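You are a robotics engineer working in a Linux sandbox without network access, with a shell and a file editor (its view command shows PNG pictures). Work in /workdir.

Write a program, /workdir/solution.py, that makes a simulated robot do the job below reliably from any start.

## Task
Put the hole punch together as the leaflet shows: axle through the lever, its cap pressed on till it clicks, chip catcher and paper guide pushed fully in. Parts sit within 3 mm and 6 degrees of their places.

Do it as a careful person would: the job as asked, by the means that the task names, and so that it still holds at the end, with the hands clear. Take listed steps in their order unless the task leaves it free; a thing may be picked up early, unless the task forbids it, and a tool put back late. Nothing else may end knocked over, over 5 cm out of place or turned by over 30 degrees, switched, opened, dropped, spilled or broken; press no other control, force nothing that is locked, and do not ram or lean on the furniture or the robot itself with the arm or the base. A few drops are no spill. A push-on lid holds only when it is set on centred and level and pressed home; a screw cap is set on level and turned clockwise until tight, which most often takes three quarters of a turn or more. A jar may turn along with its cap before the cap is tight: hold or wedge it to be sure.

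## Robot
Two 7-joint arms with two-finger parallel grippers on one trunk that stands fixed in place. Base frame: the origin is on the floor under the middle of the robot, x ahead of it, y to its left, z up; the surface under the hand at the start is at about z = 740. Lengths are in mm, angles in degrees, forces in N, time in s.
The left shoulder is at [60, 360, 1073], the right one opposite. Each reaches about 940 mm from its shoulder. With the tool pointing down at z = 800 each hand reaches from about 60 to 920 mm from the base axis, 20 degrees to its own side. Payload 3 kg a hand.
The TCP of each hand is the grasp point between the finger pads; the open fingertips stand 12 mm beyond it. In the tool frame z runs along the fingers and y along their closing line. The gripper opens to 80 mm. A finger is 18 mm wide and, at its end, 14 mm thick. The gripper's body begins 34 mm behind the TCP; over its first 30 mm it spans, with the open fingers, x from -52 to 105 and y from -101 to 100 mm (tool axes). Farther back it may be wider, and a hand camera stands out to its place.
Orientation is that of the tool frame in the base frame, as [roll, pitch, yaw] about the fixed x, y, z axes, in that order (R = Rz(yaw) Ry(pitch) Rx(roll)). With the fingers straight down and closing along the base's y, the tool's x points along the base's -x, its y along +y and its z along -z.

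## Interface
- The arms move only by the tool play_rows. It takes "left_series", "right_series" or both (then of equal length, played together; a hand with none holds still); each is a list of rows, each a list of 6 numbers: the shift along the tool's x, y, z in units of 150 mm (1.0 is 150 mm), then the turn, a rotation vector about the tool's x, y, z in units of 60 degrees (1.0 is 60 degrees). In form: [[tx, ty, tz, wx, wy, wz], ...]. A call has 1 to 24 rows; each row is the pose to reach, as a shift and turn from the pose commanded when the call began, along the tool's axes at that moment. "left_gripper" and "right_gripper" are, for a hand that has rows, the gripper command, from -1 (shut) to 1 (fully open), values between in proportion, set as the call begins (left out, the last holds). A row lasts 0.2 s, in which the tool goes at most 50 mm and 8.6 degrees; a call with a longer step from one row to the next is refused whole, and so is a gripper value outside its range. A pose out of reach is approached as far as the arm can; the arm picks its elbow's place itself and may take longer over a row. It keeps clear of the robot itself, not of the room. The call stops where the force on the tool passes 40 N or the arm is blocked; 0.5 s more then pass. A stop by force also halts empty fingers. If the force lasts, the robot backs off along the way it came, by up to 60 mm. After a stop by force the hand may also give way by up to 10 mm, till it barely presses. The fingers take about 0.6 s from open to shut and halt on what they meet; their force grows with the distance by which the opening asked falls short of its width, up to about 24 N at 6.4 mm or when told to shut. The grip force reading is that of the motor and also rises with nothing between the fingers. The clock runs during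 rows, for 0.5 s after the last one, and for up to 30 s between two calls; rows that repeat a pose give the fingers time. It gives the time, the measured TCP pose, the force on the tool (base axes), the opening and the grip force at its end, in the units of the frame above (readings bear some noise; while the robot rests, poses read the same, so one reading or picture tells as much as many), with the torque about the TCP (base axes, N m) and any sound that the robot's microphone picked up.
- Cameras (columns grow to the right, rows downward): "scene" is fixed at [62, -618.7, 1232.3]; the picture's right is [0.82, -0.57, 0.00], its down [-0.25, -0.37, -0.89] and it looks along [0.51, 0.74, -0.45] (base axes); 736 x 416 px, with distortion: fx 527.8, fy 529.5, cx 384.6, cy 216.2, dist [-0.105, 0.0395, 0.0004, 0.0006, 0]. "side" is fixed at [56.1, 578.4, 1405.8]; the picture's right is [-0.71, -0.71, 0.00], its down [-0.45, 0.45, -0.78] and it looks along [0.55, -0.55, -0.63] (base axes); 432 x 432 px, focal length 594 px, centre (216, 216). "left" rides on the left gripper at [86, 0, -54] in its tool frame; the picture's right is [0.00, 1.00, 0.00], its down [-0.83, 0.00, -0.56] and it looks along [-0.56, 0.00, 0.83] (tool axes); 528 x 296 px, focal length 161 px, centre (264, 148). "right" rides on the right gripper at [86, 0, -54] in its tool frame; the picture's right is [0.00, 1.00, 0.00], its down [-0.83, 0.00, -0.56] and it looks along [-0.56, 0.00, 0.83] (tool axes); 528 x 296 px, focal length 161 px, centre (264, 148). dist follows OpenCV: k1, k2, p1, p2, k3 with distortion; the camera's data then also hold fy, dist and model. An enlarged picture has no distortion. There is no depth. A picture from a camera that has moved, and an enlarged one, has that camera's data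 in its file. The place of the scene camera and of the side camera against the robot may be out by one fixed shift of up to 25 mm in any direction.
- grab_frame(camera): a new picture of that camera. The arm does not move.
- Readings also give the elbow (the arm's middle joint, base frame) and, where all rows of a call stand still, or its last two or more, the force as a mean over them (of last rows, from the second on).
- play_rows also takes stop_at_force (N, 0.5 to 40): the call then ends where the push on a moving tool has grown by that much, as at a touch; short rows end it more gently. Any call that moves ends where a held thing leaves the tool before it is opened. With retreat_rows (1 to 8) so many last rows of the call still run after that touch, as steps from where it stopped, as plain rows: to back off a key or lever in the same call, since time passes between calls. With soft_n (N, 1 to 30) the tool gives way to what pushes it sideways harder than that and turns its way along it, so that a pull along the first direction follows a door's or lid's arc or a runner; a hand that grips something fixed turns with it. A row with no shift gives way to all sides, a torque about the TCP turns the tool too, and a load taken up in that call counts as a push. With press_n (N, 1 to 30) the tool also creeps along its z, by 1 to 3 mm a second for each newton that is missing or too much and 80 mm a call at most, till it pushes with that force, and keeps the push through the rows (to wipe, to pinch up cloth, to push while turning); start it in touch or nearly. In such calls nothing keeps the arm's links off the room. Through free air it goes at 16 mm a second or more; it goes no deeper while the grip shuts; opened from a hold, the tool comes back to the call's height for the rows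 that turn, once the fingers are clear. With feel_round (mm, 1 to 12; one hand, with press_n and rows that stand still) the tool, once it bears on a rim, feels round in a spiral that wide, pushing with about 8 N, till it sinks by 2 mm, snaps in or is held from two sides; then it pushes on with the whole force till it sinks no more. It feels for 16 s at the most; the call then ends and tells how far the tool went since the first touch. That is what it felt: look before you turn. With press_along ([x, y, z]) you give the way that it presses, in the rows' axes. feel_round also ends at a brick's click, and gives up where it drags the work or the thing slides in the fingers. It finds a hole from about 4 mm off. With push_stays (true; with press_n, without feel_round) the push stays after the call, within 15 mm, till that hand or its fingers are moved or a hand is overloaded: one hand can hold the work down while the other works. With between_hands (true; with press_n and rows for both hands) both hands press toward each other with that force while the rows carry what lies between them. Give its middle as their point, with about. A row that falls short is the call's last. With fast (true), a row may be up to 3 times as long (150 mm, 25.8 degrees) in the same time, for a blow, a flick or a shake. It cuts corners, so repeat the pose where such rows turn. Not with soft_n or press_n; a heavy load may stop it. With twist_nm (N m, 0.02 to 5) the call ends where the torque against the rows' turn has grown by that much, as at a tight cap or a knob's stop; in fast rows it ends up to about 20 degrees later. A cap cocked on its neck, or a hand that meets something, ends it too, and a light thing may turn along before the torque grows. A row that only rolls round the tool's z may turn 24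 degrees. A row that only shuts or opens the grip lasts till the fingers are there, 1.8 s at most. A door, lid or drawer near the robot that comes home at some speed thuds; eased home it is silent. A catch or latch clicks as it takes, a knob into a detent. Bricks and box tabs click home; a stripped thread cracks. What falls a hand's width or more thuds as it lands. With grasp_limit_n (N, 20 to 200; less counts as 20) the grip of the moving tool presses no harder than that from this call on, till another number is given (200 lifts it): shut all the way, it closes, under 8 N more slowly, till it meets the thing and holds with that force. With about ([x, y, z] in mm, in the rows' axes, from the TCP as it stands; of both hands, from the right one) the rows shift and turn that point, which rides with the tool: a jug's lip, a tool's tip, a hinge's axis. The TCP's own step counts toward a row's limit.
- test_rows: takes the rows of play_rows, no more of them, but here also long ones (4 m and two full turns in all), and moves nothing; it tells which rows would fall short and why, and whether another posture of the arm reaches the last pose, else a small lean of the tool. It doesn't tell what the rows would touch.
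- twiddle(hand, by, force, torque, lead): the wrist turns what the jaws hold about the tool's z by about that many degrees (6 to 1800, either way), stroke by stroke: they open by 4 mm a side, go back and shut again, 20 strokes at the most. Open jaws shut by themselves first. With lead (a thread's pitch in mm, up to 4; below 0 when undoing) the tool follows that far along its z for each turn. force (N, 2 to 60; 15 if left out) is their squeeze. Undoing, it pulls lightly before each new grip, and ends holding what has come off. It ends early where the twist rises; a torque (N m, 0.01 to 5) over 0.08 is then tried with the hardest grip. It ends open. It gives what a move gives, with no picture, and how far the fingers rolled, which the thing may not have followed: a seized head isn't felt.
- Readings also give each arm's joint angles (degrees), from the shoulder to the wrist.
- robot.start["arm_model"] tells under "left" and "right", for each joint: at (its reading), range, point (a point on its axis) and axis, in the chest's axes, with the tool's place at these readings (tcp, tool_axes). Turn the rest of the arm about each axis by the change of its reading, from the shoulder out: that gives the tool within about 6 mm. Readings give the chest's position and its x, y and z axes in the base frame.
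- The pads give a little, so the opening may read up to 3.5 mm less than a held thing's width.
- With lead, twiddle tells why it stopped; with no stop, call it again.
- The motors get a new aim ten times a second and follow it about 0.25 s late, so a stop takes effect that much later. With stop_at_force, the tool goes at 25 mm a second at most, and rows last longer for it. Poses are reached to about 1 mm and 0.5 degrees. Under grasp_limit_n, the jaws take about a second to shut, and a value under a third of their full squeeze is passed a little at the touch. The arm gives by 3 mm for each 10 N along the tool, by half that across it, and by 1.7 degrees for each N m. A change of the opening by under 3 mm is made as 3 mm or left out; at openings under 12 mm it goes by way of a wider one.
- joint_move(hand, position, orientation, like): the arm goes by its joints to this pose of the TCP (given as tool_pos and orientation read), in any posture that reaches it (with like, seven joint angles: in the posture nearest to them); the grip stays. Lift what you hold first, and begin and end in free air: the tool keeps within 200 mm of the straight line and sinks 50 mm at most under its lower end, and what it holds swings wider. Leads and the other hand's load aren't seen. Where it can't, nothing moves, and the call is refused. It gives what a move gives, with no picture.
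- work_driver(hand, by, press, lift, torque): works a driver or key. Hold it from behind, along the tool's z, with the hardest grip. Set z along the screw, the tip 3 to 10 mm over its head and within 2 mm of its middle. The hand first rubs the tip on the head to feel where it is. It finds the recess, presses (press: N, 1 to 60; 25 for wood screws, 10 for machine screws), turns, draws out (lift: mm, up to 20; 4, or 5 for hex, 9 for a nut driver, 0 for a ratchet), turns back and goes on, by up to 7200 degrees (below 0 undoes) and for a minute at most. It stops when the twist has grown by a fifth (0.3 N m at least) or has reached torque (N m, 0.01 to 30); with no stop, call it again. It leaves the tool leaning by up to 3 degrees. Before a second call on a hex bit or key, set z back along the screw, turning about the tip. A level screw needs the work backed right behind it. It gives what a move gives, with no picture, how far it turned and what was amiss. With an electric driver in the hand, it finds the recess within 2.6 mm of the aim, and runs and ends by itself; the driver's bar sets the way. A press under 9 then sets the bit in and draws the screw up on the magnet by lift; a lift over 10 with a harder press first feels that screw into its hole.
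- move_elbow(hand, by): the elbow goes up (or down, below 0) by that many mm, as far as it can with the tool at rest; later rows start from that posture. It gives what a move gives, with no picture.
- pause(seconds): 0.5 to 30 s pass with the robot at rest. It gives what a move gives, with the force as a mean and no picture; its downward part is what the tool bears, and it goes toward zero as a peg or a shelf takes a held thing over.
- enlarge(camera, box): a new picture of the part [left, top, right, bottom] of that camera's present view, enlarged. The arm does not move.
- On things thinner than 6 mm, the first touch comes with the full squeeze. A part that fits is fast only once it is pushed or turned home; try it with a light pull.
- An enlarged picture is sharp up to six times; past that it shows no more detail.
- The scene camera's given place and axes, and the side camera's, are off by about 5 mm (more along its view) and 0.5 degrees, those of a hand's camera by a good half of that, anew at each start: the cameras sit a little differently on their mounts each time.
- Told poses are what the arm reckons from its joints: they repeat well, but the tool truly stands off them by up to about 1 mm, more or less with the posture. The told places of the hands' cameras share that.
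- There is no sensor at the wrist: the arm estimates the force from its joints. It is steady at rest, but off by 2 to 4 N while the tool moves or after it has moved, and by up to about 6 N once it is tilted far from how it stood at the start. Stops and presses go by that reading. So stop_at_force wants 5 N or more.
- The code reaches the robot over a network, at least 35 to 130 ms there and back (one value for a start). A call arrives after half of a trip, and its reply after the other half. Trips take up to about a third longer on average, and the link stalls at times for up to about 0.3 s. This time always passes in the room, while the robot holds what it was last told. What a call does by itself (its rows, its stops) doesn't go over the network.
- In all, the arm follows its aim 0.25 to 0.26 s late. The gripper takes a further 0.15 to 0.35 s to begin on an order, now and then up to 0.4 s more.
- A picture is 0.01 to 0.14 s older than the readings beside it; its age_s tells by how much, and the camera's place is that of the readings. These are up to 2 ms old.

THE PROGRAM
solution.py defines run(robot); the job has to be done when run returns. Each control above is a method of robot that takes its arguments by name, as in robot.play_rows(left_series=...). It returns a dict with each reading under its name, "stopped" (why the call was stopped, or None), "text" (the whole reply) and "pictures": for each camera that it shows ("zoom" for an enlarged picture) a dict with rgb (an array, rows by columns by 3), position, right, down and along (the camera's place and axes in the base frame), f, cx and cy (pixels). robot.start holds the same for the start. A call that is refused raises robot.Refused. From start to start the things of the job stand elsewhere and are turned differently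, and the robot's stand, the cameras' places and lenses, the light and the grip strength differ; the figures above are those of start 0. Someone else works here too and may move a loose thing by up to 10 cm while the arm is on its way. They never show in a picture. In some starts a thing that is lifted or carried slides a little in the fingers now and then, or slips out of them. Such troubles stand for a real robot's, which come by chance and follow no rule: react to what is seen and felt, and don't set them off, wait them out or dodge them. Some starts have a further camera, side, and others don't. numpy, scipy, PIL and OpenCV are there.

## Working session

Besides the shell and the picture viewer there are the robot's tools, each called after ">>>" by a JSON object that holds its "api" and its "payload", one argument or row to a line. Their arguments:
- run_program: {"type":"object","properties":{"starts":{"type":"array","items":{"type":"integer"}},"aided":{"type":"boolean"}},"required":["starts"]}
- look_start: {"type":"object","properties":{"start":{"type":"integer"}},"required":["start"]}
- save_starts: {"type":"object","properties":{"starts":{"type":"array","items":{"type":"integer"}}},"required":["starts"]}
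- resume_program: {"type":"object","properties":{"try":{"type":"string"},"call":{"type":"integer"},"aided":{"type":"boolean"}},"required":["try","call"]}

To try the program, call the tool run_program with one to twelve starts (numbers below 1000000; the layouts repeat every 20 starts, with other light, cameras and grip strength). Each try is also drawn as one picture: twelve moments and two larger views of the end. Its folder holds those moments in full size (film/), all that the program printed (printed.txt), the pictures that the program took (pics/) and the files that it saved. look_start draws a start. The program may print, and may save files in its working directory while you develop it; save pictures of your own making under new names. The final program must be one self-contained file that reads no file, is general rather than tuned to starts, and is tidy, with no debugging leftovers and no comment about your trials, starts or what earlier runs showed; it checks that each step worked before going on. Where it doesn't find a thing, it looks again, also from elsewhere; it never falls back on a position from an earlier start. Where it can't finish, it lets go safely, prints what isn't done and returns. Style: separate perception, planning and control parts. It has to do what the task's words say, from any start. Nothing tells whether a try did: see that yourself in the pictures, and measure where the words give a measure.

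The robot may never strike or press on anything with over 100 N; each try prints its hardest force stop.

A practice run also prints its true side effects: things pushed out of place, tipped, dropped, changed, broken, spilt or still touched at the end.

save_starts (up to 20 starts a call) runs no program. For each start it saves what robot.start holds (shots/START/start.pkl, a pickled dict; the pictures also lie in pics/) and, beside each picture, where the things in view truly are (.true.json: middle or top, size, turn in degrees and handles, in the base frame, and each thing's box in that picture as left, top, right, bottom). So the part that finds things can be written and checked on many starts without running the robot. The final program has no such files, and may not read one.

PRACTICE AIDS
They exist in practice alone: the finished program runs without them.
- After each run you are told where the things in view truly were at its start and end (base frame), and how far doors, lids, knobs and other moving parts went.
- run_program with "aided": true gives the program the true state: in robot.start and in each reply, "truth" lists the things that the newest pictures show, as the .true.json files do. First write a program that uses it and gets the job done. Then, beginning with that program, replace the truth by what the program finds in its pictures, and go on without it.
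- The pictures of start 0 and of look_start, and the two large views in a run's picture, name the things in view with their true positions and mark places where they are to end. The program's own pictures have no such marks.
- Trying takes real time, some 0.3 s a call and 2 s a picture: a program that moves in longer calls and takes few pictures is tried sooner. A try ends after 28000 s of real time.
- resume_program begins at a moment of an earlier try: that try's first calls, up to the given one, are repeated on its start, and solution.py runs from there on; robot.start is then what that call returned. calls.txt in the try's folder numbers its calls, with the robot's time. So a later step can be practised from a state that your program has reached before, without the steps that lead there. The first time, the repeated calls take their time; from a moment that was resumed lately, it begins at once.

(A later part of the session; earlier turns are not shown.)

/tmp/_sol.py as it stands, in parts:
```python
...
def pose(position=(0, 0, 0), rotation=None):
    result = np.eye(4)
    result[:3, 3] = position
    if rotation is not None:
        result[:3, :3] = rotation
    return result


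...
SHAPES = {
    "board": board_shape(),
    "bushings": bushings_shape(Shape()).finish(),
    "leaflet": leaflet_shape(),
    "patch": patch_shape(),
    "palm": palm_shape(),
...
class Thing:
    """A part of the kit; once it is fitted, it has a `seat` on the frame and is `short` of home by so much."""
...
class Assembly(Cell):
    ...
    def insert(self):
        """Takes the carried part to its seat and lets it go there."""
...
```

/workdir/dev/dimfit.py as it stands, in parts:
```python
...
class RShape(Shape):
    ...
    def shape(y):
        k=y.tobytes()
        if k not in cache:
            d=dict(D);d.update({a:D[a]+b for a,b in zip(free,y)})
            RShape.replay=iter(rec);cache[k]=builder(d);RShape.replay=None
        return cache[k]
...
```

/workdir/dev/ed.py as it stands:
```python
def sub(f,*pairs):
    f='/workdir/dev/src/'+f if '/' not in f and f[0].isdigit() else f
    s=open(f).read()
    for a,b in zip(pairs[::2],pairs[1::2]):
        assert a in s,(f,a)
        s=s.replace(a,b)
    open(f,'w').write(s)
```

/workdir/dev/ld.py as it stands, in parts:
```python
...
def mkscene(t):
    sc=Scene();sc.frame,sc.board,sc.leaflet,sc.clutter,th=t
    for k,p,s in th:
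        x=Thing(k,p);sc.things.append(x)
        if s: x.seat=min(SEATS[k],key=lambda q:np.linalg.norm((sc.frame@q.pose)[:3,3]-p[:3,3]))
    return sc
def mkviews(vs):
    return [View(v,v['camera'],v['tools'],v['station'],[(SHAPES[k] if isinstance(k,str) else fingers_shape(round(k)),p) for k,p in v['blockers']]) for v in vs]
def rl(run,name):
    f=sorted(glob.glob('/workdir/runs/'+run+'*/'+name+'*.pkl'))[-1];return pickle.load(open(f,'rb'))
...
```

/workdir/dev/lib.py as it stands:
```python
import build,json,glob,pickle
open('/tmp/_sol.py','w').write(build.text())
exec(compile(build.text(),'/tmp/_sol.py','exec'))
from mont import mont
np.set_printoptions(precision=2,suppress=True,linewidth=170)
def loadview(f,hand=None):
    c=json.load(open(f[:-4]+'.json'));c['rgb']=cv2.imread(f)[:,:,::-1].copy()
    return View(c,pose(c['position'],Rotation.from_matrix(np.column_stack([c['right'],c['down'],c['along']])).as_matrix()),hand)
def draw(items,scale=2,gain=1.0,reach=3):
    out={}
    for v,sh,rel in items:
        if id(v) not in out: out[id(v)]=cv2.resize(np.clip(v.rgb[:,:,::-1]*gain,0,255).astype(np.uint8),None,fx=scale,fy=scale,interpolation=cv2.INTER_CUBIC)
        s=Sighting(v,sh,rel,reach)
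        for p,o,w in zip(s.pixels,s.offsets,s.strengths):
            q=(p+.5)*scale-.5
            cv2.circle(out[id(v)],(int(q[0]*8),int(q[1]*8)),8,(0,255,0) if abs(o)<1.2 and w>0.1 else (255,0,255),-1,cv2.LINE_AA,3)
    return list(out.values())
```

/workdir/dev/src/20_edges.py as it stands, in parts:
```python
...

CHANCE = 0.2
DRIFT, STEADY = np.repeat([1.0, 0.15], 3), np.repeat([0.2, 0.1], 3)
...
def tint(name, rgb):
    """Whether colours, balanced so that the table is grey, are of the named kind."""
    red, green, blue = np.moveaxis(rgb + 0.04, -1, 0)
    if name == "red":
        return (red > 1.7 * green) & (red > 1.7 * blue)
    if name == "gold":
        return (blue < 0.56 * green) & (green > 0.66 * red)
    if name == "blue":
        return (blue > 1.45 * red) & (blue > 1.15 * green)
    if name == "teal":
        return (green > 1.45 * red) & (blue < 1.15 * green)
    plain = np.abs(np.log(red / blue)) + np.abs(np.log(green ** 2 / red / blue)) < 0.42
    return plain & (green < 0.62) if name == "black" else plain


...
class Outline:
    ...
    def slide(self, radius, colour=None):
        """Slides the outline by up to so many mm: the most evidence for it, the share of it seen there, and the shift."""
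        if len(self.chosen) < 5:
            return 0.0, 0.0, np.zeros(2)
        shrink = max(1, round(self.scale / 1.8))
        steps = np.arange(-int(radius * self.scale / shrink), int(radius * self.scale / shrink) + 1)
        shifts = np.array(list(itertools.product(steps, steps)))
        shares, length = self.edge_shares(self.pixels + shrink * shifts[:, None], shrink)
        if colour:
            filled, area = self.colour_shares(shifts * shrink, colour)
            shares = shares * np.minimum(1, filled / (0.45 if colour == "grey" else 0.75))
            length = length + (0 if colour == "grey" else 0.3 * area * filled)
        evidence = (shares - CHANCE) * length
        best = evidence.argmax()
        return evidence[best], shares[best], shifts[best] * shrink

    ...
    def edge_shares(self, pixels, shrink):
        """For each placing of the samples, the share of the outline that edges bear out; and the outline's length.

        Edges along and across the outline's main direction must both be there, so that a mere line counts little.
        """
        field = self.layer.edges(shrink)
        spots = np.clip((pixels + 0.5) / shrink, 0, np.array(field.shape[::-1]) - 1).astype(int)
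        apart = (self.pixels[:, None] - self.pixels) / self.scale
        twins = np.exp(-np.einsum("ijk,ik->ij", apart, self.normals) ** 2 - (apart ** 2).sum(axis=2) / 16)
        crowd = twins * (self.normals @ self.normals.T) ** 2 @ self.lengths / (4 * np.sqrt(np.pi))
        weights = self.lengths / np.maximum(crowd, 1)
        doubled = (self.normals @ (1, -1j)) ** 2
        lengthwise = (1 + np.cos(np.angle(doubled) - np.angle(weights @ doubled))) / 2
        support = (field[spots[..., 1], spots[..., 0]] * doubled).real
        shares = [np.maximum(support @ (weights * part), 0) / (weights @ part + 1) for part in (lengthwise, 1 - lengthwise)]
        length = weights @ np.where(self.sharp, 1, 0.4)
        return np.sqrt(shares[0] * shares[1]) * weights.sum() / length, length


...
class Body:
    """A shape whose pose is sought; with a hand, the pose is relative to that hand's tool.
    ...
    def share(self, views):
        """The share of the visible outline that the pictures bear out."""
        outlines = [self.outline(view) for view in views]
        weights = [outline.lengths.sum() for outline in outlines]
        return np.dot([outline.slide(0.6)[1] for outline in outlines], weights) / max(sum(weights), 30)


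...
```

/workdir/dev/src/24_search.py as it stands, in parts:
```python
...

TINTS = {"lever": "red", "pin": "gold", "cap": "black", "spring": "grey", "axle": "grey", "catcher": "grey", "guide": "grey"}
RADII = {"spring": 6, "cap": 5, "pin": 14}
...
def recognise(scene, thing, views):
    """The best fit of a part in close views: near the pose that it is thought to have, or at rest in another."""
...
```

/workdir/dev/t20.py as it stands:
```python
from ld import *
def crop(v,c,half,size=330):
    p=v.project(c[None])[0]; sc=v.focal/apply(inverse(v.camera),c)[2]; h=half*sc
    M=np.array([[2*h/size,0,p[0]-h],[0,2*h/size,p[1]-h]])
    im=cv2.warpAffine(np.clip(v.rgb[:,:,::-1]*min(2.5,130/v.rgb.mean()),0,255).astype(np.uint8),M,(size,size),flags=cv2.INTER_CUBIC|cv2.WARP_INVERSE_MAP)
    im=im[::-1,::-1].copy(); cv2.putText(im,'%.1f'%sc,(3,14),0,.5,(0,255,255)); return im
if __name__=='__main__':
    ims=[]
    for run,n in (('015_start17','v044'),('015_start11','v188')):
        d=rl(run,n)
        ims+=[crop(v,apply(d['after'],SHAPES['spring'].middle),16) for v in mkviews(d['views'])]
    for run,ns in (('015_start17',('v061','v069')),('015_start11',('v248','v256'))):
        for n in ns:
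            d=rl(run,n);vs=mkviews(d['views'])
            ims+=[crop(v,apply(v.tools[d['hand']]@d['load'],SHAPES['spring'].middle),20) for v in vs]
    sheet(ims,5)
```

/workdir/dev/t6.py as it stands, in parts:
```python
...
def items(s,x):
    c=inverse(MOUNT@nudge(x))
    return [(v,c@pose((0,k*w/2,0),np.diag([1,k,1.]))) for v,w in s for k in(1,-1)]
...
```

View /tmp/m.png

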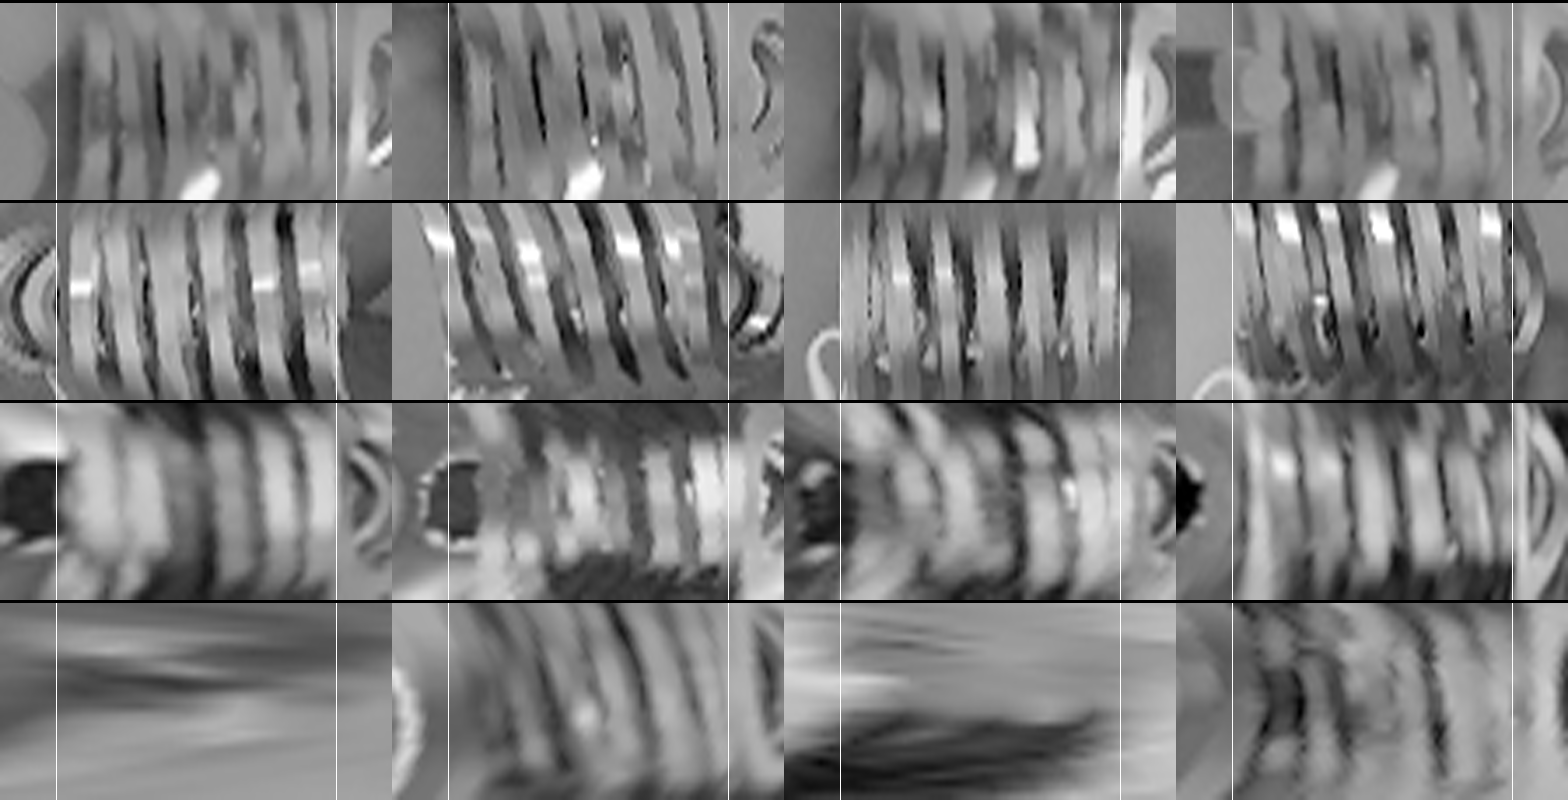

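```bash
cd /workdir/dev; cat > /tmp/e5.py <<'EOF'
import sys; sys.path.insert(0,'/workdir/dev')
from ed import sub
sub('20_edges.py','''        length = weights @ np.where(self.sharp, 1, 0.4)
        return np.sqrt(shares[0] * shares[1]) * weights.sum() / length, length
''','''        if not self.shape.stripes:
            return np.sqrt(shares[0] * shares[1]), weights.sum()
        length = weights @ np.where(self.sharp, 1, SW)
        if MODE == 0: return np.sqrt(shares[0] * shares[1]) * weights.sum() / length, length
        return np.maximum(support @ weights, 0) / (length + 2), length
''','CHANCE = 0.2','CHANCE = 0.2; MODE = 0; SW = 0.4',
'''    plain = np.abs''','''    if name == "steel":
        return (red < 1.35 * blue) & (green < 1.25 * blue)
    plain = np.abs''','''(0.45 if colour == "grey" else 0.75)''','''(0.45 if colour in ("grey", "steel") else 0.75)''','''(0 if colour == "grey" else''','''(0 if colour in ("grey", "steel") else''')
sub('24_search.py','"spring": "grey"','"spring": "steel"')
EOF
python3 /tmp/e5.py; cat > t26.py <<'EOF'
import lib,sys
from t20 import *
TRUE={'014_start1/v044':(583,86,758),'014_start1/v083':(539,73,758),'014_start11/v045':(510,-23,758),'014_start11/v073':(500,24,758),'014_start17/v044':(527,93,758),'014_start17/v086':(500,63,758),'014_start2/v044':(590,133,758),'014_start2/v087':(670,130,758),'015_start11/v738':(617,5,777),'015_start11/v232':(510,-23,758),'015_start17/v208':(411,96,750),'014_start11/v166':(423,-3,750)}
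FALSE=['014_start1/v195','014_start1/v326','015_start11/v310','015_start11/v368','015_start11/v438','015_start11/v596','015_start11/v751','015_start11/v820','015_start17/v371','015_start2/v173','015_start2/v286']
D={}
for k in list(TRUE)+FALSE:
    d=rl(*k.split('/'));vs=mkviews(d['views']);sc=mkscene(d['scene'])
    for v in vs: v.blockers.append((SHAPES['bushings'],sc.board))
    D[k]=d,vs,sc
for a in sys.argv[1:]:
    exec(a,vars(lib));print('=====',a)
    for k,(d,vs,sc) in D.items():
        t=recognise(sc,Thing('spring',d['before']),vs);b=Body(t.shape,t.pose,None)
        print('%-17s'%k,t.middle-TRUE[k] if k in TRUE else 'FALSE','mean %.2f ev %.0f'%(b.share(vs),t.evidence),np.array([b.share([v]) for v in vs]),t.pose[:3,0])
EOF
export OMP_NUM_THREADS=1 OPENBLAS_NUM_THREADS=1; python3 t26.py 'MODE=0' > /tmp/a.txt & python3 t26.py 'MODE=1;SW=0.6' >/tmp/b.txt; wait; cat /tmp/a.txt /tmp/b.txt
```

```text
===== MODE=0
014_start1/v044   [-55.55   6.58  -1.17] mean 0.44 ev 45 [0.52 0.34] [ 0.   -0.01  1.  ]
014_start1/v083   [-0.74 -0.3   0.86] mean 0.44 ev 44 [0.51 0.36] [ 0. -0.  1.]
014_start11/v045  [-1.17 -0.05 -0.07] mean 0.48 ev 26 [0.58 0.18] [ 0. -0.  1.]
014_start11/v073  [0.21 0.01 0.  ] mean 0.42 ev 39 [0.49 0.33] [ 0. -0.  1.]
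014_start17/v044  [ 0.45 -0.42 -1.17] mean 0.44 ev 45 [0.52 0.34] [ 0.   -0.01  1.  ]
014_start17/v086  [ 0.5  -0.32  0.3 ] mean 0.44 ev 44 [0.51 0.35] [-0.    0.01  1.  ]
014_start2/v044   [ 0.33 -0.09 -1.19] mean 0.42 ev 39 [0.5  0.33] [-0. -0.  1.]
014_start2/v087   [-0.52 -0.11 -0.04] mean 0.41 ev 38 [0.48 0.33] [-0.   -0.01  1.  ]
015_start11/v738  [0.7  1.89 0.39] mean 0.25 ev 13 [0.2 0.3] [0.84 0.55 0.  ]
015_start11/v232  [-1.45 -0.06 -0.01] mean 0.48 ev 14 [0.57 0.2 ] [-0. -0.  1.]
015_start17/v208  [-0.15  0.36 -0.1 ] mean 0.38 ev 42 [0.38 0.38] [-0. -0.  1.]
014_start11/v166  [-0.24  0.01 -0.18] mean 0.40 ev 41 [0.41 0.38] [-0.  0.  1.]
014_start1/v195   FALSE mean 0.13 ev -15 [0.28 0.  ] [ 0.26  0.97 -0.  ]
014_start1/v326   FALSE mean 0.17 ev -8 [0.23 0.1 ] [-0.  0.  1.]
015_start11/v310  FALSE mean 0.21 ev 2 [0.2  0.22] [ 1. -0. -0.]
015_start11/v368  FALSE mean 0.22 ev 4 [0.22 0.23] [-0. -0.  1.]
015_start11/v438  FALSE mean 0.25 ev 3 [0.36 0.12] [ 0.26  0.97 -0.  ]
015_start11/v596  FALSE mean 0.26 ev 6 [0.29 0.24] [-0.01  1.   -0.  ]
015_start11/v751  FALSE mean 0.19 ev -3 [0.23 0.15] [ 1. -0.  0.]
015_start11/v820  FALSE mean 0.18 ev -1 [0.37 0.06] [-0.5   0.87 -0.  ]
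015_start17/v371  FALSE mean 0.48 ev 30 [0.45 0.51] [-0. -0.  1.]
015_start2/v173   FALSE mean 0.11 ev -22 [0.22 0.  ] [-0.  0.  1.]
015_start2/v286   FALSE mean 0.12 ev -22 [0.21 0.  ] [-0.01  1.   -0.  ]
===== MODE=1;SW=0.6
014_start1/v044   [-55.72   6.62  -0.05] mean 0.39 ev 38 [0.46 0.3 ] [ 0. -0.  1.]
014_start1/v083   [-0.74 -0.3   0.86] mean 0.39 ev 38 [0.45 0.31] [ 0. -0.  1.]
014_start11/v045  [-1.17 -0.05 -0.07] mean 0.43 ev 23 [0.51 0.17] [ 0. -0.  1.]
014_start11/v073  [0.21 0.01 0.  ] mean 0.37 ev 34 [0.44 0.29] [ 0. -0.  1.]
014_start17/v044  [ 0.28 -0.38 -0.05] mean 0.39 ev 38 [0.46 0.3 ] [ 0. -0.  1.]
014_start17/v086  [ 0.5  -0.32  0.3 ] mean 0.40 ev 42 [0.45 0.33] [-0.    0.01  1.  ]
014_start2/v044   [ 0.33 -0.09 -1.19] mean 0.36 ev 32 [0.44 0.27] [-0. -0.  1.]
014_start2/v087   [-0.52 -0.11 -0.04] mean 0.35 ev 30 [0.42 0.27] [-0.   -0.01  1.  ]
015_start11/v738  [0.7  1.89 0.39] mean 0.24 ev 11 [0.22 0.26] [0.84 0.55 0.  ]
015_start11/v232  [-1.45 -0.06 -0.01] mean 0.43 ev 12 [0.5  0.19] [-0. -0.  1.]
015_start17/v208  [-0.15  0.36 -0.1 ] mean 0.35 ev 41 [0.34 0.36] [-0. -0.  1.]
014_start11/v166  [-0.24  0.01 -0.18] mean 0.36 ev 40 [0.37 0.36] [-0.  0.  1.]
014_start1/v195   FALSE mean 0.14 ev -20 [0.18 0.08] [0. 0. 1.]
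014_start1/v326   FALSE mean 0.21 ev -9 [0.31 0.09] [-0.  0.  1.]
015_start11/v310  FALSE mean 0.18 ev -4 [0.15 0.2 ] [ 1.   -0.03 -0.  ]
015_start11/v368  FALSE mean 0.19 ev -4 [0.23 0.14] [-0. -0.  1.]
015_start11/v438  FALSE mean 0.06 ev -23 [0.13 0.  ] [0.97 0.26 0.  ]
015_start11/v596  FALSE mean 0.19 ev 1 [0.2  0.18] [-0.01  1.   -0.  ]
015_start11/v751  FALSE mean 0.15 ev -13 [0.14 0.16] [-0.49  0.87 -0.  ]
015_start11/v820  FALSE mean 0.08 ev -21 [0.2 0. ] [-0.86  0.51  0.  ]
015_start17/v371  FALSE mean 0.38 ev 23 [0.35 0.4 ] [-0. -0.  1.]
015_start2/v173   FALSE mean 0.12 ev -21 [0.19 0.05] [-0. -0.  1.]
015_start2/v286   FALSE mean 0.10 ev -25 [0.17 0.05] [1.   0.01 0.  ]
```

```bash
cd /workdir; wc -l dev/src/*.py; ls dev; ls /workdir
```

```text
   104 dev/src/00_geometry.py
   150 dev/src/10_shapes.py
   167 dev/src/12_parts.py
   357 dev/src/20_edges.py
    58 dev/src/21_camera.py
    99 dev/src/22_scene.py
   264 dev/src/24_search.py
    84 dev/src/30_kinematics.py
    82 dev/src/32_clearance.py
   186 dev/src/34_grasps.py
    84 dev/src/36_routes.py
   120 dev/src/40_arm.py
   173 dev/src/50_cell.py
   278 dev/src/60_job.py
  2206 total
base0.py
build.py
cam.py
dbg.py
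dimfit.py
ed.py
goodsprings.pkl
ld.py
lib.py
mk.py
mkdata.py
mock.py
mont.py
p1.py
p2.py
parts_dev.py
scene22.pkl
scene23.pkl
scene25.pkl
scene26.pkl
scene32.pkl
scene34.pkl
scene35.pkl
scene36.pkl
scene37.pkl
scene38.pkl
show.py
src
src_bak1
src_bak2
src_bak3
survey.pkl
t1.py
t10.py
t11.py
t12.py
t13.py
t14.py
t15.py
t2.py
t20.py
t21.py
t22.py
t23.py
t24.py
t25.py
t26.py
t3.py
t4.py
t5.py
t6.py
t7.py
t8.py
t9.py
dev
dump.py
pics
runs
shots
solution.py
start0
```

```bash
cd /workdir/dev; cat src/00_geometry.py src/10_shapes.py src/12_parts.py
```

```text
"""Assembles a two-hole punch with two arms.

The file has five parts: geometry, shapes, perception, planning and control, followed by the job's steps.
Lengths are in mm and angles in degrees; a pose is a 4 x 4 matrix.
"""
import copy
import functools
import itertools

import cv2
import numpy as np
from scipy.spatial.transform import Rotation

# ======================================================================================================================
# Geometry
# ======================================================================================================================

X, Y, Z = np.eye(3)


def unit(v):
    v = np.asarray(v, float)
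    return v / np.maximum(np.linalg.norm(v, axis=-1, keepdims=True), 1e-12)


def pose(position=(0, 0, 0), rotation=None):
    result = np.eye(4)
    result[:3, 3] = position
    if rotation is not None:
        result[:3, :3] = rotation
    return result


def turn(axis, degrees):
    """The pose that turns about an axis through the origin."""
    return pose(rotation=Rotation.from_rotvec(unit(axis) * degrees, degrees=True).as_matrix())


def nudge(six):
    """The pose given by a shift and a rotation vector."""
    return pose(six[:3], Rotation.from_rotvec(np.array(six[3:], float), degrees=True).as_matrix())


def rotation_vector(rotation):
    return Rotation.from_matrix(rotation).as_rotvec(degrees=True)


def as_six(transform):
    return np.r_[transform[:3, 3], rotation_vector(transform[:3, :3])]


def inverse(transform):
    rotation = transform[:3, :3].T
    return pose(-rotation @ transform[:3, 3], rotation)


def apply(transform, points):
    return np.asarray(points, float) @ transform[:3, :3].T + transform[:3, 3]


def shifted(transform, shift):
    """The pose moved along the base's axes."""
    return pose(shift) @ transform


def gap(a, b):
    """Distance and angle between two poses."""
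    six = as_six(inverse(a) @ b)
    return np.linalg.norm(six[:3]), np.linalg.norm(six[3:])


def angle_between(a, b):
    return np.degrees(np.arccos(np.clip(unit(a) @ unit(b), -1, 1)))


def across(axis):
    """Two unit vectors that make a right-handed frame with the axis."""
    first = unit(np.cross(Z if abs(unit(axis)[2]) < 0.9 else Y, axis))
    return first, np.cross(unit(axis), first)


def along(position, axis):
    """A pose whose z is the given axis."""
    return pose(position, np.column_stack([*across(axis), unit(axis)]))


def hand_pose(position, yaw=0.0, tilt=0.0):
    """A tool pose: straight down, tilted away from the camera's side, then turned about the vertical."""
    return pose(position) @ turn(Z, yaw) @ turn(Y, 180 - tilt)


def lean_and_yaw(tool):
    """Splits a tool's rotation into a lean from straight down (a rotation vector) and a turn about the vertical."""
    lean = unit(np.cross(-Z, tool[:3, 2])) * angle_between(-Z, tool[:3, 2])
    forward = -nudge(np.r_[0, 0, 0, -lean])[:3, :3] @ tool[:3, 0]
    return lean, np.degrees(np.arctan2(forward[1], forward[0]))


def between(start, end, step=40.0, degrees=7.5):
    """Poses along the straight way from start (left out) to end."""
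    six = as_six(inverse(start) @ end)
    count = max(1, int(np.ceil(max(np.linalg.norm(six[:3]) / step, np.linalg.norm(six[3:]) / degrees))))
    return [start @ nudge(six * i / count) for i in range(1, count + 1)]


# ======================================================================================================================
# Shapes
# ======================================================================================================================

class Shape:
    """A union of convex solids, with points sampled on its edges (for vision) and on its skin (for clearance)."""

    FACETS = 12

    def __init__(self, spacing=2.5, shiny=False, detail=4.0, trust=1.0):
        """The real thing's edges are like the shape's down to `detail` pixels a mm, and count in fits with `trust`."""
        self.spacing, self.shiny, self.detail, self.trust = spacing, shiny, detail, trust
        self.solids, self.rings, self.samples, self.creases, self.stripes = [], [], [], [], []

    def count(self, length, spacing=None):
        return max(2, int(length / (spacing or self.spacing) + 0.637))

    def line(self, a, b, radii=(0, 0)):
        """A straight edge; with radii, one side of the outline of a round body about that line."""
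        a, b = np.array(a, float), np.array(b, float)
        n = self.count(np.linalg.norm(b - a))
        t = (np.arange(n)[:, None] + 0.5) / n
        self.samples.append(np.hstack([a + t * (b - a), np.tile(unit(b - a), (n, 1)),
                                       radii[0] + t * (radii[1] - radii[0])]))

    def outline(self, corners):
        for a, b in zip(corners, np.roll(corners, 1, axis=0)):
            self.line(a, b)

    def circle(self, centre, axis, radius):
        u, v = across(axis)
        n = max(16, self.count(2 * np.pi * radius))
        t = np.arange(n)[:, None] * 2 * np.pi / n
        self.samples.append(np.hstack([centre + radius * (np.cos(t) * u + np.sin(t) * v),
                                       np.cos(t) * v - np.sin(t) * u, np.zeros((n, 1))]))

    def stripe(self, centre, axis, radius):
        """A circle that stands for a texture of edges, whose exact places are not known."""
        self.circle(centre, axis, radius)
        self.stripes.append(self.samples.pop())

    def loft(self, near, far, edges=True):
        """The convex solid between two polygons with equally many corners."""
        near, far = np.array(near, float), np.array(far, float)
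        near_next, far_next = np.roll(near, 1, axis=0), np.roll(far, 1, axis=0)
        normals = np.vstack([np.cross(far_next - near, far - near_next),
                             np.cross(near[1] - near[0], near[2] - near[1]), np.cross(far[1] - far[0], far[2] - far[1])])
        anchors = np.vstack([near, near[0], far[0]])
        middle = (near.mean(axis=0) + far.mean(axis=0)) / 2
        normals = unit(normals) * np.sign(np.sum(normals * (anchors - middle), axis=1))[:, None]
        planes = np.column_stack([normals, -np.sum(normals * anchors, axis=1)])
        self.solids.append(planes[np.arange(self.FACETS + 2) % len(planes)])
        self.rings.append((near, far))
        if edges:
            first = len(self.samples)
            self.outline(near)
            self.outline(far)
            for a, b in zip(near, far):
                self.line(a, b)
            self.creases += self.samples[first:]
            del self.samples[first:]

    def box(self, x, y, z, edges=True):
        rings = [[(x[0], y[0], h), (x[1], y[0], h), (x[1], y[1], h), (x[0], y[1], h)] for h in z]
        self.loft(*rings, edges)

    def round(self, a, b, radius, end_radius=None, rims=(True, True), edges=True):
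        """A cylinder or cone from a to b."""
        a, b = np.array(a, float), np.array(b, float)
        radii = np.array([radius, end_radius or radius])
        u, v = across(b - a)
        t = np.arange(self.FACETS)[:, None] * 2 * np.pi / self.FACETS
        ring = np.cos(t) * u + np.sin(t) * v
        self.loft(a + radii[0] * ring, b + radii[1] * ring, edges=False)
        if edges:
            self.line(a, b, radii)
            self.line(a, b, -radii)
            for centre, r, wanted in zip((a, b), radii, rims):
                if wanted:
                    self.circle(centre, b - a, r)

    def finish(self):
        """Packs the shape into arrays; edges where two solids join flush are left out."""
        self.planes = np.array(self.solids).reshape(-1, self.FACETS + 2, 4)
        samples = [np.zeros((0, 7))] + self.samples
        if self.creases:
            creases = np.vstack(self.creases)
            u = unit(np.cross(creases[:, 3:6], (0.31, 0.17, 0.93)))
            v = np.cross(creases[:, 3:6], u)
            turns = np.arange(24) * np.pi / 12
            inside = sum(self.distance(creases[:, :3] + 0.4 * (np.cos(t) * u + np.sin(t) * v)) < 1e-3 for t in turns)
            samples.append(creases[(inside != 12) & (inside < 24)])
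        self.sharp = sum(map(len, samples))
        samples = np.vstack(samples + self.stripes)
        self.points, self.tangents, self.radii = samples[:, :3], samples[:, 3:6], samples[:, 6]
        if self.rings:
            self.corners = np.vstack([np.vstack(ring) for ring in self.rings])
            self.middle = (self.corners.min(axis=0) + self.corners.max(axis=0)) / 2
            self.extent = np.linalg.norm(self.corners - self.middle, axis=1).max()
        return self

    def distance(self, points):
        """A lower bound of each point's distance from the shape, below zero inside it."""
        return (self.planes[..., :3] @ points.T + self.planes[..., 3:]).max(axis=1).min(axis=0)

    def heights(self, points, inset):
        """The height of the upright solids that each point lies over by more than the inset."""
        tops = np.array([max(near[:, 2].max(), far[:, 2].max()) for near, far in self.rings])
        walls = np.abs(self.planes[..., 2:3]) < 0.1
        over = np.where(walls, self.planes[..., :2] @ points[:, :2].T + self.planes[..., 3:], -np.inf).max(axis=1) < -inset
        return np.where(over, tops[:, None], -np.inf).max(axis=0)

    def hides(self, points, eye):
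        """Whether the shape lies between each point and the eye."""
        if not len(self.planes):
            return np.zeros(len(points), bool)
        start = self.planes[..., :3] @ points.T + self.planes[..., 3:] + 0.25
        rate = self.planes[..., :3] @ (eye - points).T
        crossing = -start / np.where(np.abs(rate) < 1e-9, 1e-9, rate)
        enter = np.where(rate <= -1e-9, crossing, 0).max(axis=1)
        leave = np.where(rate > -1e-9, crossing, 1).min(axis=1)
        return (np.maximum(enter, 0) < np.minimum(leave, 1)).any(axis=0)

    def edge_points(self, eye, chosen=slice(None)):
        """The edge samples as they appear from the eye: those on round bodies move out to the outline."""
        points, tangents, radii = self.points[chosen], self.tangents[chosen], self.radii[chosen, None]
        offset = eye - points
        offset -= tangents * np.sum(offset * tangents, axis=1, keepdims=True)
        cosine = np.minimum(np.abs(radii) / np.maximum(np.linalg.norm(offset, axis=1, keepdims=True), 1e-6), 1)
        toward = unit(offset)
        return points + np.abs(radii) * cosine * toward + radii * np.sqrt(1 - cosine ** 2) * np.cross(tangents, toward)

    @functools.cache
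    def skin(self, spacing=4.0):
        """Points spread over the surface, without the ends of round bodies."""
        patches = []
        for near, far in self.rings:
            patches += [(near[i - 1], near[i], far[i - 1], far[i]) for i in range(len(near))]
            if len(near) == 4:
                patches += [ring[[0, 1, 3, 2]] for ring in (near, far)]
        points = []
        for a, b, c, d in patches:
            s = np.linspace(0, 1, self.count(max(np.linalg.norm(b - a), np.linalg.norm(d - c)), spacing) + 1)
            t = np.linspace(0, 1, self.count(max(np.linalg.norm(c - a), np.linalg.norm(d - b)), spacing) + 1)
            s, t = (m.reshape(-1, 1) for m in np.meshgrid(s, t))
            points.append((1 - t) * (a + s * (b - a)) + t * (c + s * (d - c)))
        points = np.vstack([self.corners] + points)
        return points[np.unique(np.round(points / (0.7 * spacing)), axis=0, return_index=True)[1]]


# The frame's origin is under its middle, with x toward its back. A loose part's x runs from its leading tip to the end
# by which it is held, and its z is up.

def section(x, half_width, bottom, top, lean=0.0):
    return [(x + lean, -half_width, bottom), (x + lean, half_width, bottom), (x, half_width, top), (x, -half_width, top)]


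def frame_shape():
    shape = Shape(3.0)
    shape.box((-75, 75), (-61, 61), (0, 21.1))
    shape.box((40, 75), (-55, 55), (21.1, 67))
    shape.box((40, 43.2), (-55, 55), (67, 70.8))
    shape.box((71, 75), (-55, 55), (67, 73.6))
    for side in (-1, 1):
        shape.box((40, 75), (side * 55, side * 61), (21.1, 94))
        shape.box((2.9, 40), (side * 28.1, side * 52.1), (25, 44.6))
        shape.circle((57, side * 55, 79.1), Y, 4.6)
        shape.circle((57, side * 61, 79.1), Y, 4.6)
        shape.circle((15, side * 40, 44.6), Z, 3.1)
        shape.circle((15, side * 40, 48), Z, 9)
        shape.circle((15, side * 40, 48), Z, 11.25)
    shape.outline([(-0.7, -61, 4), (30.7, -61, 4), (30.7, -61, 15.8), (-0.7, -61, 15.8)])
    shape.outline([(-50.3, 61, 4), (-36.5, 61, 4), (-36.5, 61, 15.7), (-50.3, 61, 15.7)])
    return shape.finish()


def headed_rod_shape(radius, length, head_radius, head_length, spacing):
    shape = Shape(spacing, shiny=True)
    shape.round((0, 0, 0), (2.7, 0, 0), 1.3, radius, rims=(True, False))
    shape.round((2.7, 0, 0), (length - head_length, 0, 0), radius, rims=(False, True))
    shape.round((length - head_length, 0, 0), (length, 0, 0), head_radius)
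    return shape.finish()


def spring_shape():
    shape = Shape(1.2, detail=2.2, trust=0.05)
    shape.round((1, 0, 0), (19, 0, 0), 6.85)
    for x, end in ((1, 0), (19, 20)):
        shape.round((x, 0, 0), (end, 0, 0), 6.7, 5.8, edges=False)
        shape.circle((end, 0, 0), X, 4.8)
    for x in np.linspace(3, 17, 7):
        shape.stripe((x, 0, 0), X, 6.85)
    return shape.finish()


def cap_shape():
    shape = Shape(1.2)
    shape.round((0, 0, 0), (16.8, 0, 0), 8.9, rims=(True, False))
    shape.round((16.8, 0, 0), (17.8, 0, 0), 8.9, 7.8, rims=(False, True))
    shape.circle((0, 0, 0), X, 4.6)
    return shape.finish()


def lever_shape():
    shape = Shape(3.0)
    shape.box((-12.9, 12.9), (-53.9, 53.9), (-12, 11.6))
    shape.box((12.9, 52.1), (-53.9, 53.9), (-3.8, 11.6))
    shape.loft(section(52.1, 17, 0, 10), section(100.8, 17, 13.3, 22.2, 2.5))
    shape.loft(section(100.8, 18.3, 14.5, 22.4, 2.5), section(137, 18.3, 24, 31.8, 2.5))
    for side in (-1, 1):
        shape.circle((0, side * 53.9, 0), Y, 4.5)
    return shape.finish()


def catcher_shape():
    shape = Shape(2.5)
    shape.loft(section(0, 12.5, 2, 9), section(4, 15.3, 0, 11))
    shape.box((4, 5.5), (-15.3, 15.3), (0, 11))
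    shape.box((5.5, 112.2), (-13.3, 13.3), (0, 2))
    shape.box((112.2, 115.2), (-15.3, 15.3), (0, 11))
    for side in (-1, 1):
        shape.box((5.5, 112.2), (side * 13.3, side * 15.3), (0, 11))
    shape.box((115.2, 131), (-15, 15), (-0.5, 25.7))
    return shape.finish()


def guide_shape():
    shape = Shape(2.5)
    shape.loft(section(0, 4.2, 2, 9), section(4.7, 6.55, 0, 10.8))
    shape.box((4.7, 131), (-6.55, 6.55), (0, 10.8))
    shape.box((131, 143.8), (-10.7, 10.7), (-0.5, 27.6))
    return shape.finish()


def bushings_shape(shape):
    for y in (-19.3, -66.5):
        shape.round((-100, y, 0), (-100, y, 20), 9, edges=False)
    return shape


def board_shape():
    """The kit's board with its pegs, bushings and rests."""
    shape = bushings_shape(Shape(6.0))
    shape.box((-130, 130), (-290, 290), (-BOARD_THICKNESS, 0))
    for y in (28.5, 76):
        shape.round((-100, y, 0), (-100, y, 7.5), 3, edges=False)
    shape.box((34, 101), (176.5, 186.5), (0, 7.5), edges=False)
    for y in (-129, -209):
        shape.box((96, 113), (y - 7, y + 7), (0, 14.3), edges=False)
    shape.box((-33.5, -6.5), (-261.3, -247.6), (0, 5), edges=False)
    for x in (-33.5, -10.5):
        shape.box((x, x + 4), (-261.3, -247.6), (5, 8), edges=False)
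    return shape.finish()


def leaflet_shape():
    """The leaning card, with its origin at the middle of its foot."""
    shape = Shape(12.0)
    shape.loft(section(0, 211, 0, 262, 0) + np.outer((0, 0, 151, 151), X), section(190, 211, 0, 262), edges=False)
    shape.outline(shape.rings[0][0] + 4 * Z)
    return shape.finish()


def patch_shape():
    """A piece of the ground, for planning views of it."""
    shape = Shape(8.0)
    for radius in (12, 28):
        shape.circle((0, 0, 3), Z, radius)
    return shape.finish()


@functools.cache
def fingers_shape(opening):
    shape = Shape()
    for side in (-1, 1):
        shape.box((-9, 9), side * (opening / 2 + np.array([0, 14])), (-7, 12), edges=False)
        shape.box((-11, 11), side * (opening / 2 + np.array([5, 27])), (-34, -7), edges=False)
    return shape.finish()


def palm_shape():
    """The gripper's body and the wrist, in the tool's frame."""
    shape = Shape()
    shape.box((-20, 20), (-102, 102), (-60, -34), edges=False)
    shape.box((-20, 28), (-102, 102), (-110, -60), edges=False)
    shape.box((-52, -20), (-18, 18), (-86, -47), edges=False)
    shape.round((0, 0, -110), (0, 0, -265), 46, 60, edges=False)
    return shape.finish()


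def camera_shape():
    shape = Shape()
    shape.box((76, 110), (-12, 12), (-82, -48), edges=False)
    shape.box((28, 90), (-8, 8), (-100, -74), edges=False)
    return shape.finish()


BOARD_THICKNESS = 8.0

SHAPES = {
    "board": board_shape(),
    "bushings": bushings_shape(Shape()).finish(),
    "leaflet": leaflet_shape(),
    "patch": patch_shape(),
    "palm": palm_shape(),
    "camera": camera_shape(),
    "frame": frame_shape(),
    "spring": spring_shape(),
    "pin": headed_rod_shape(2.95, 48, 7.85, 9.8, 1.5),
    "lever": lever_shape(),
    "axle": headed_rod_shape(4.0, 147.3, 8.95, 14.3, 2.0),
    "cap": cap_shape(),
    "catcher": catcher_shape(),
    "guide": guide_shape(),
}
```

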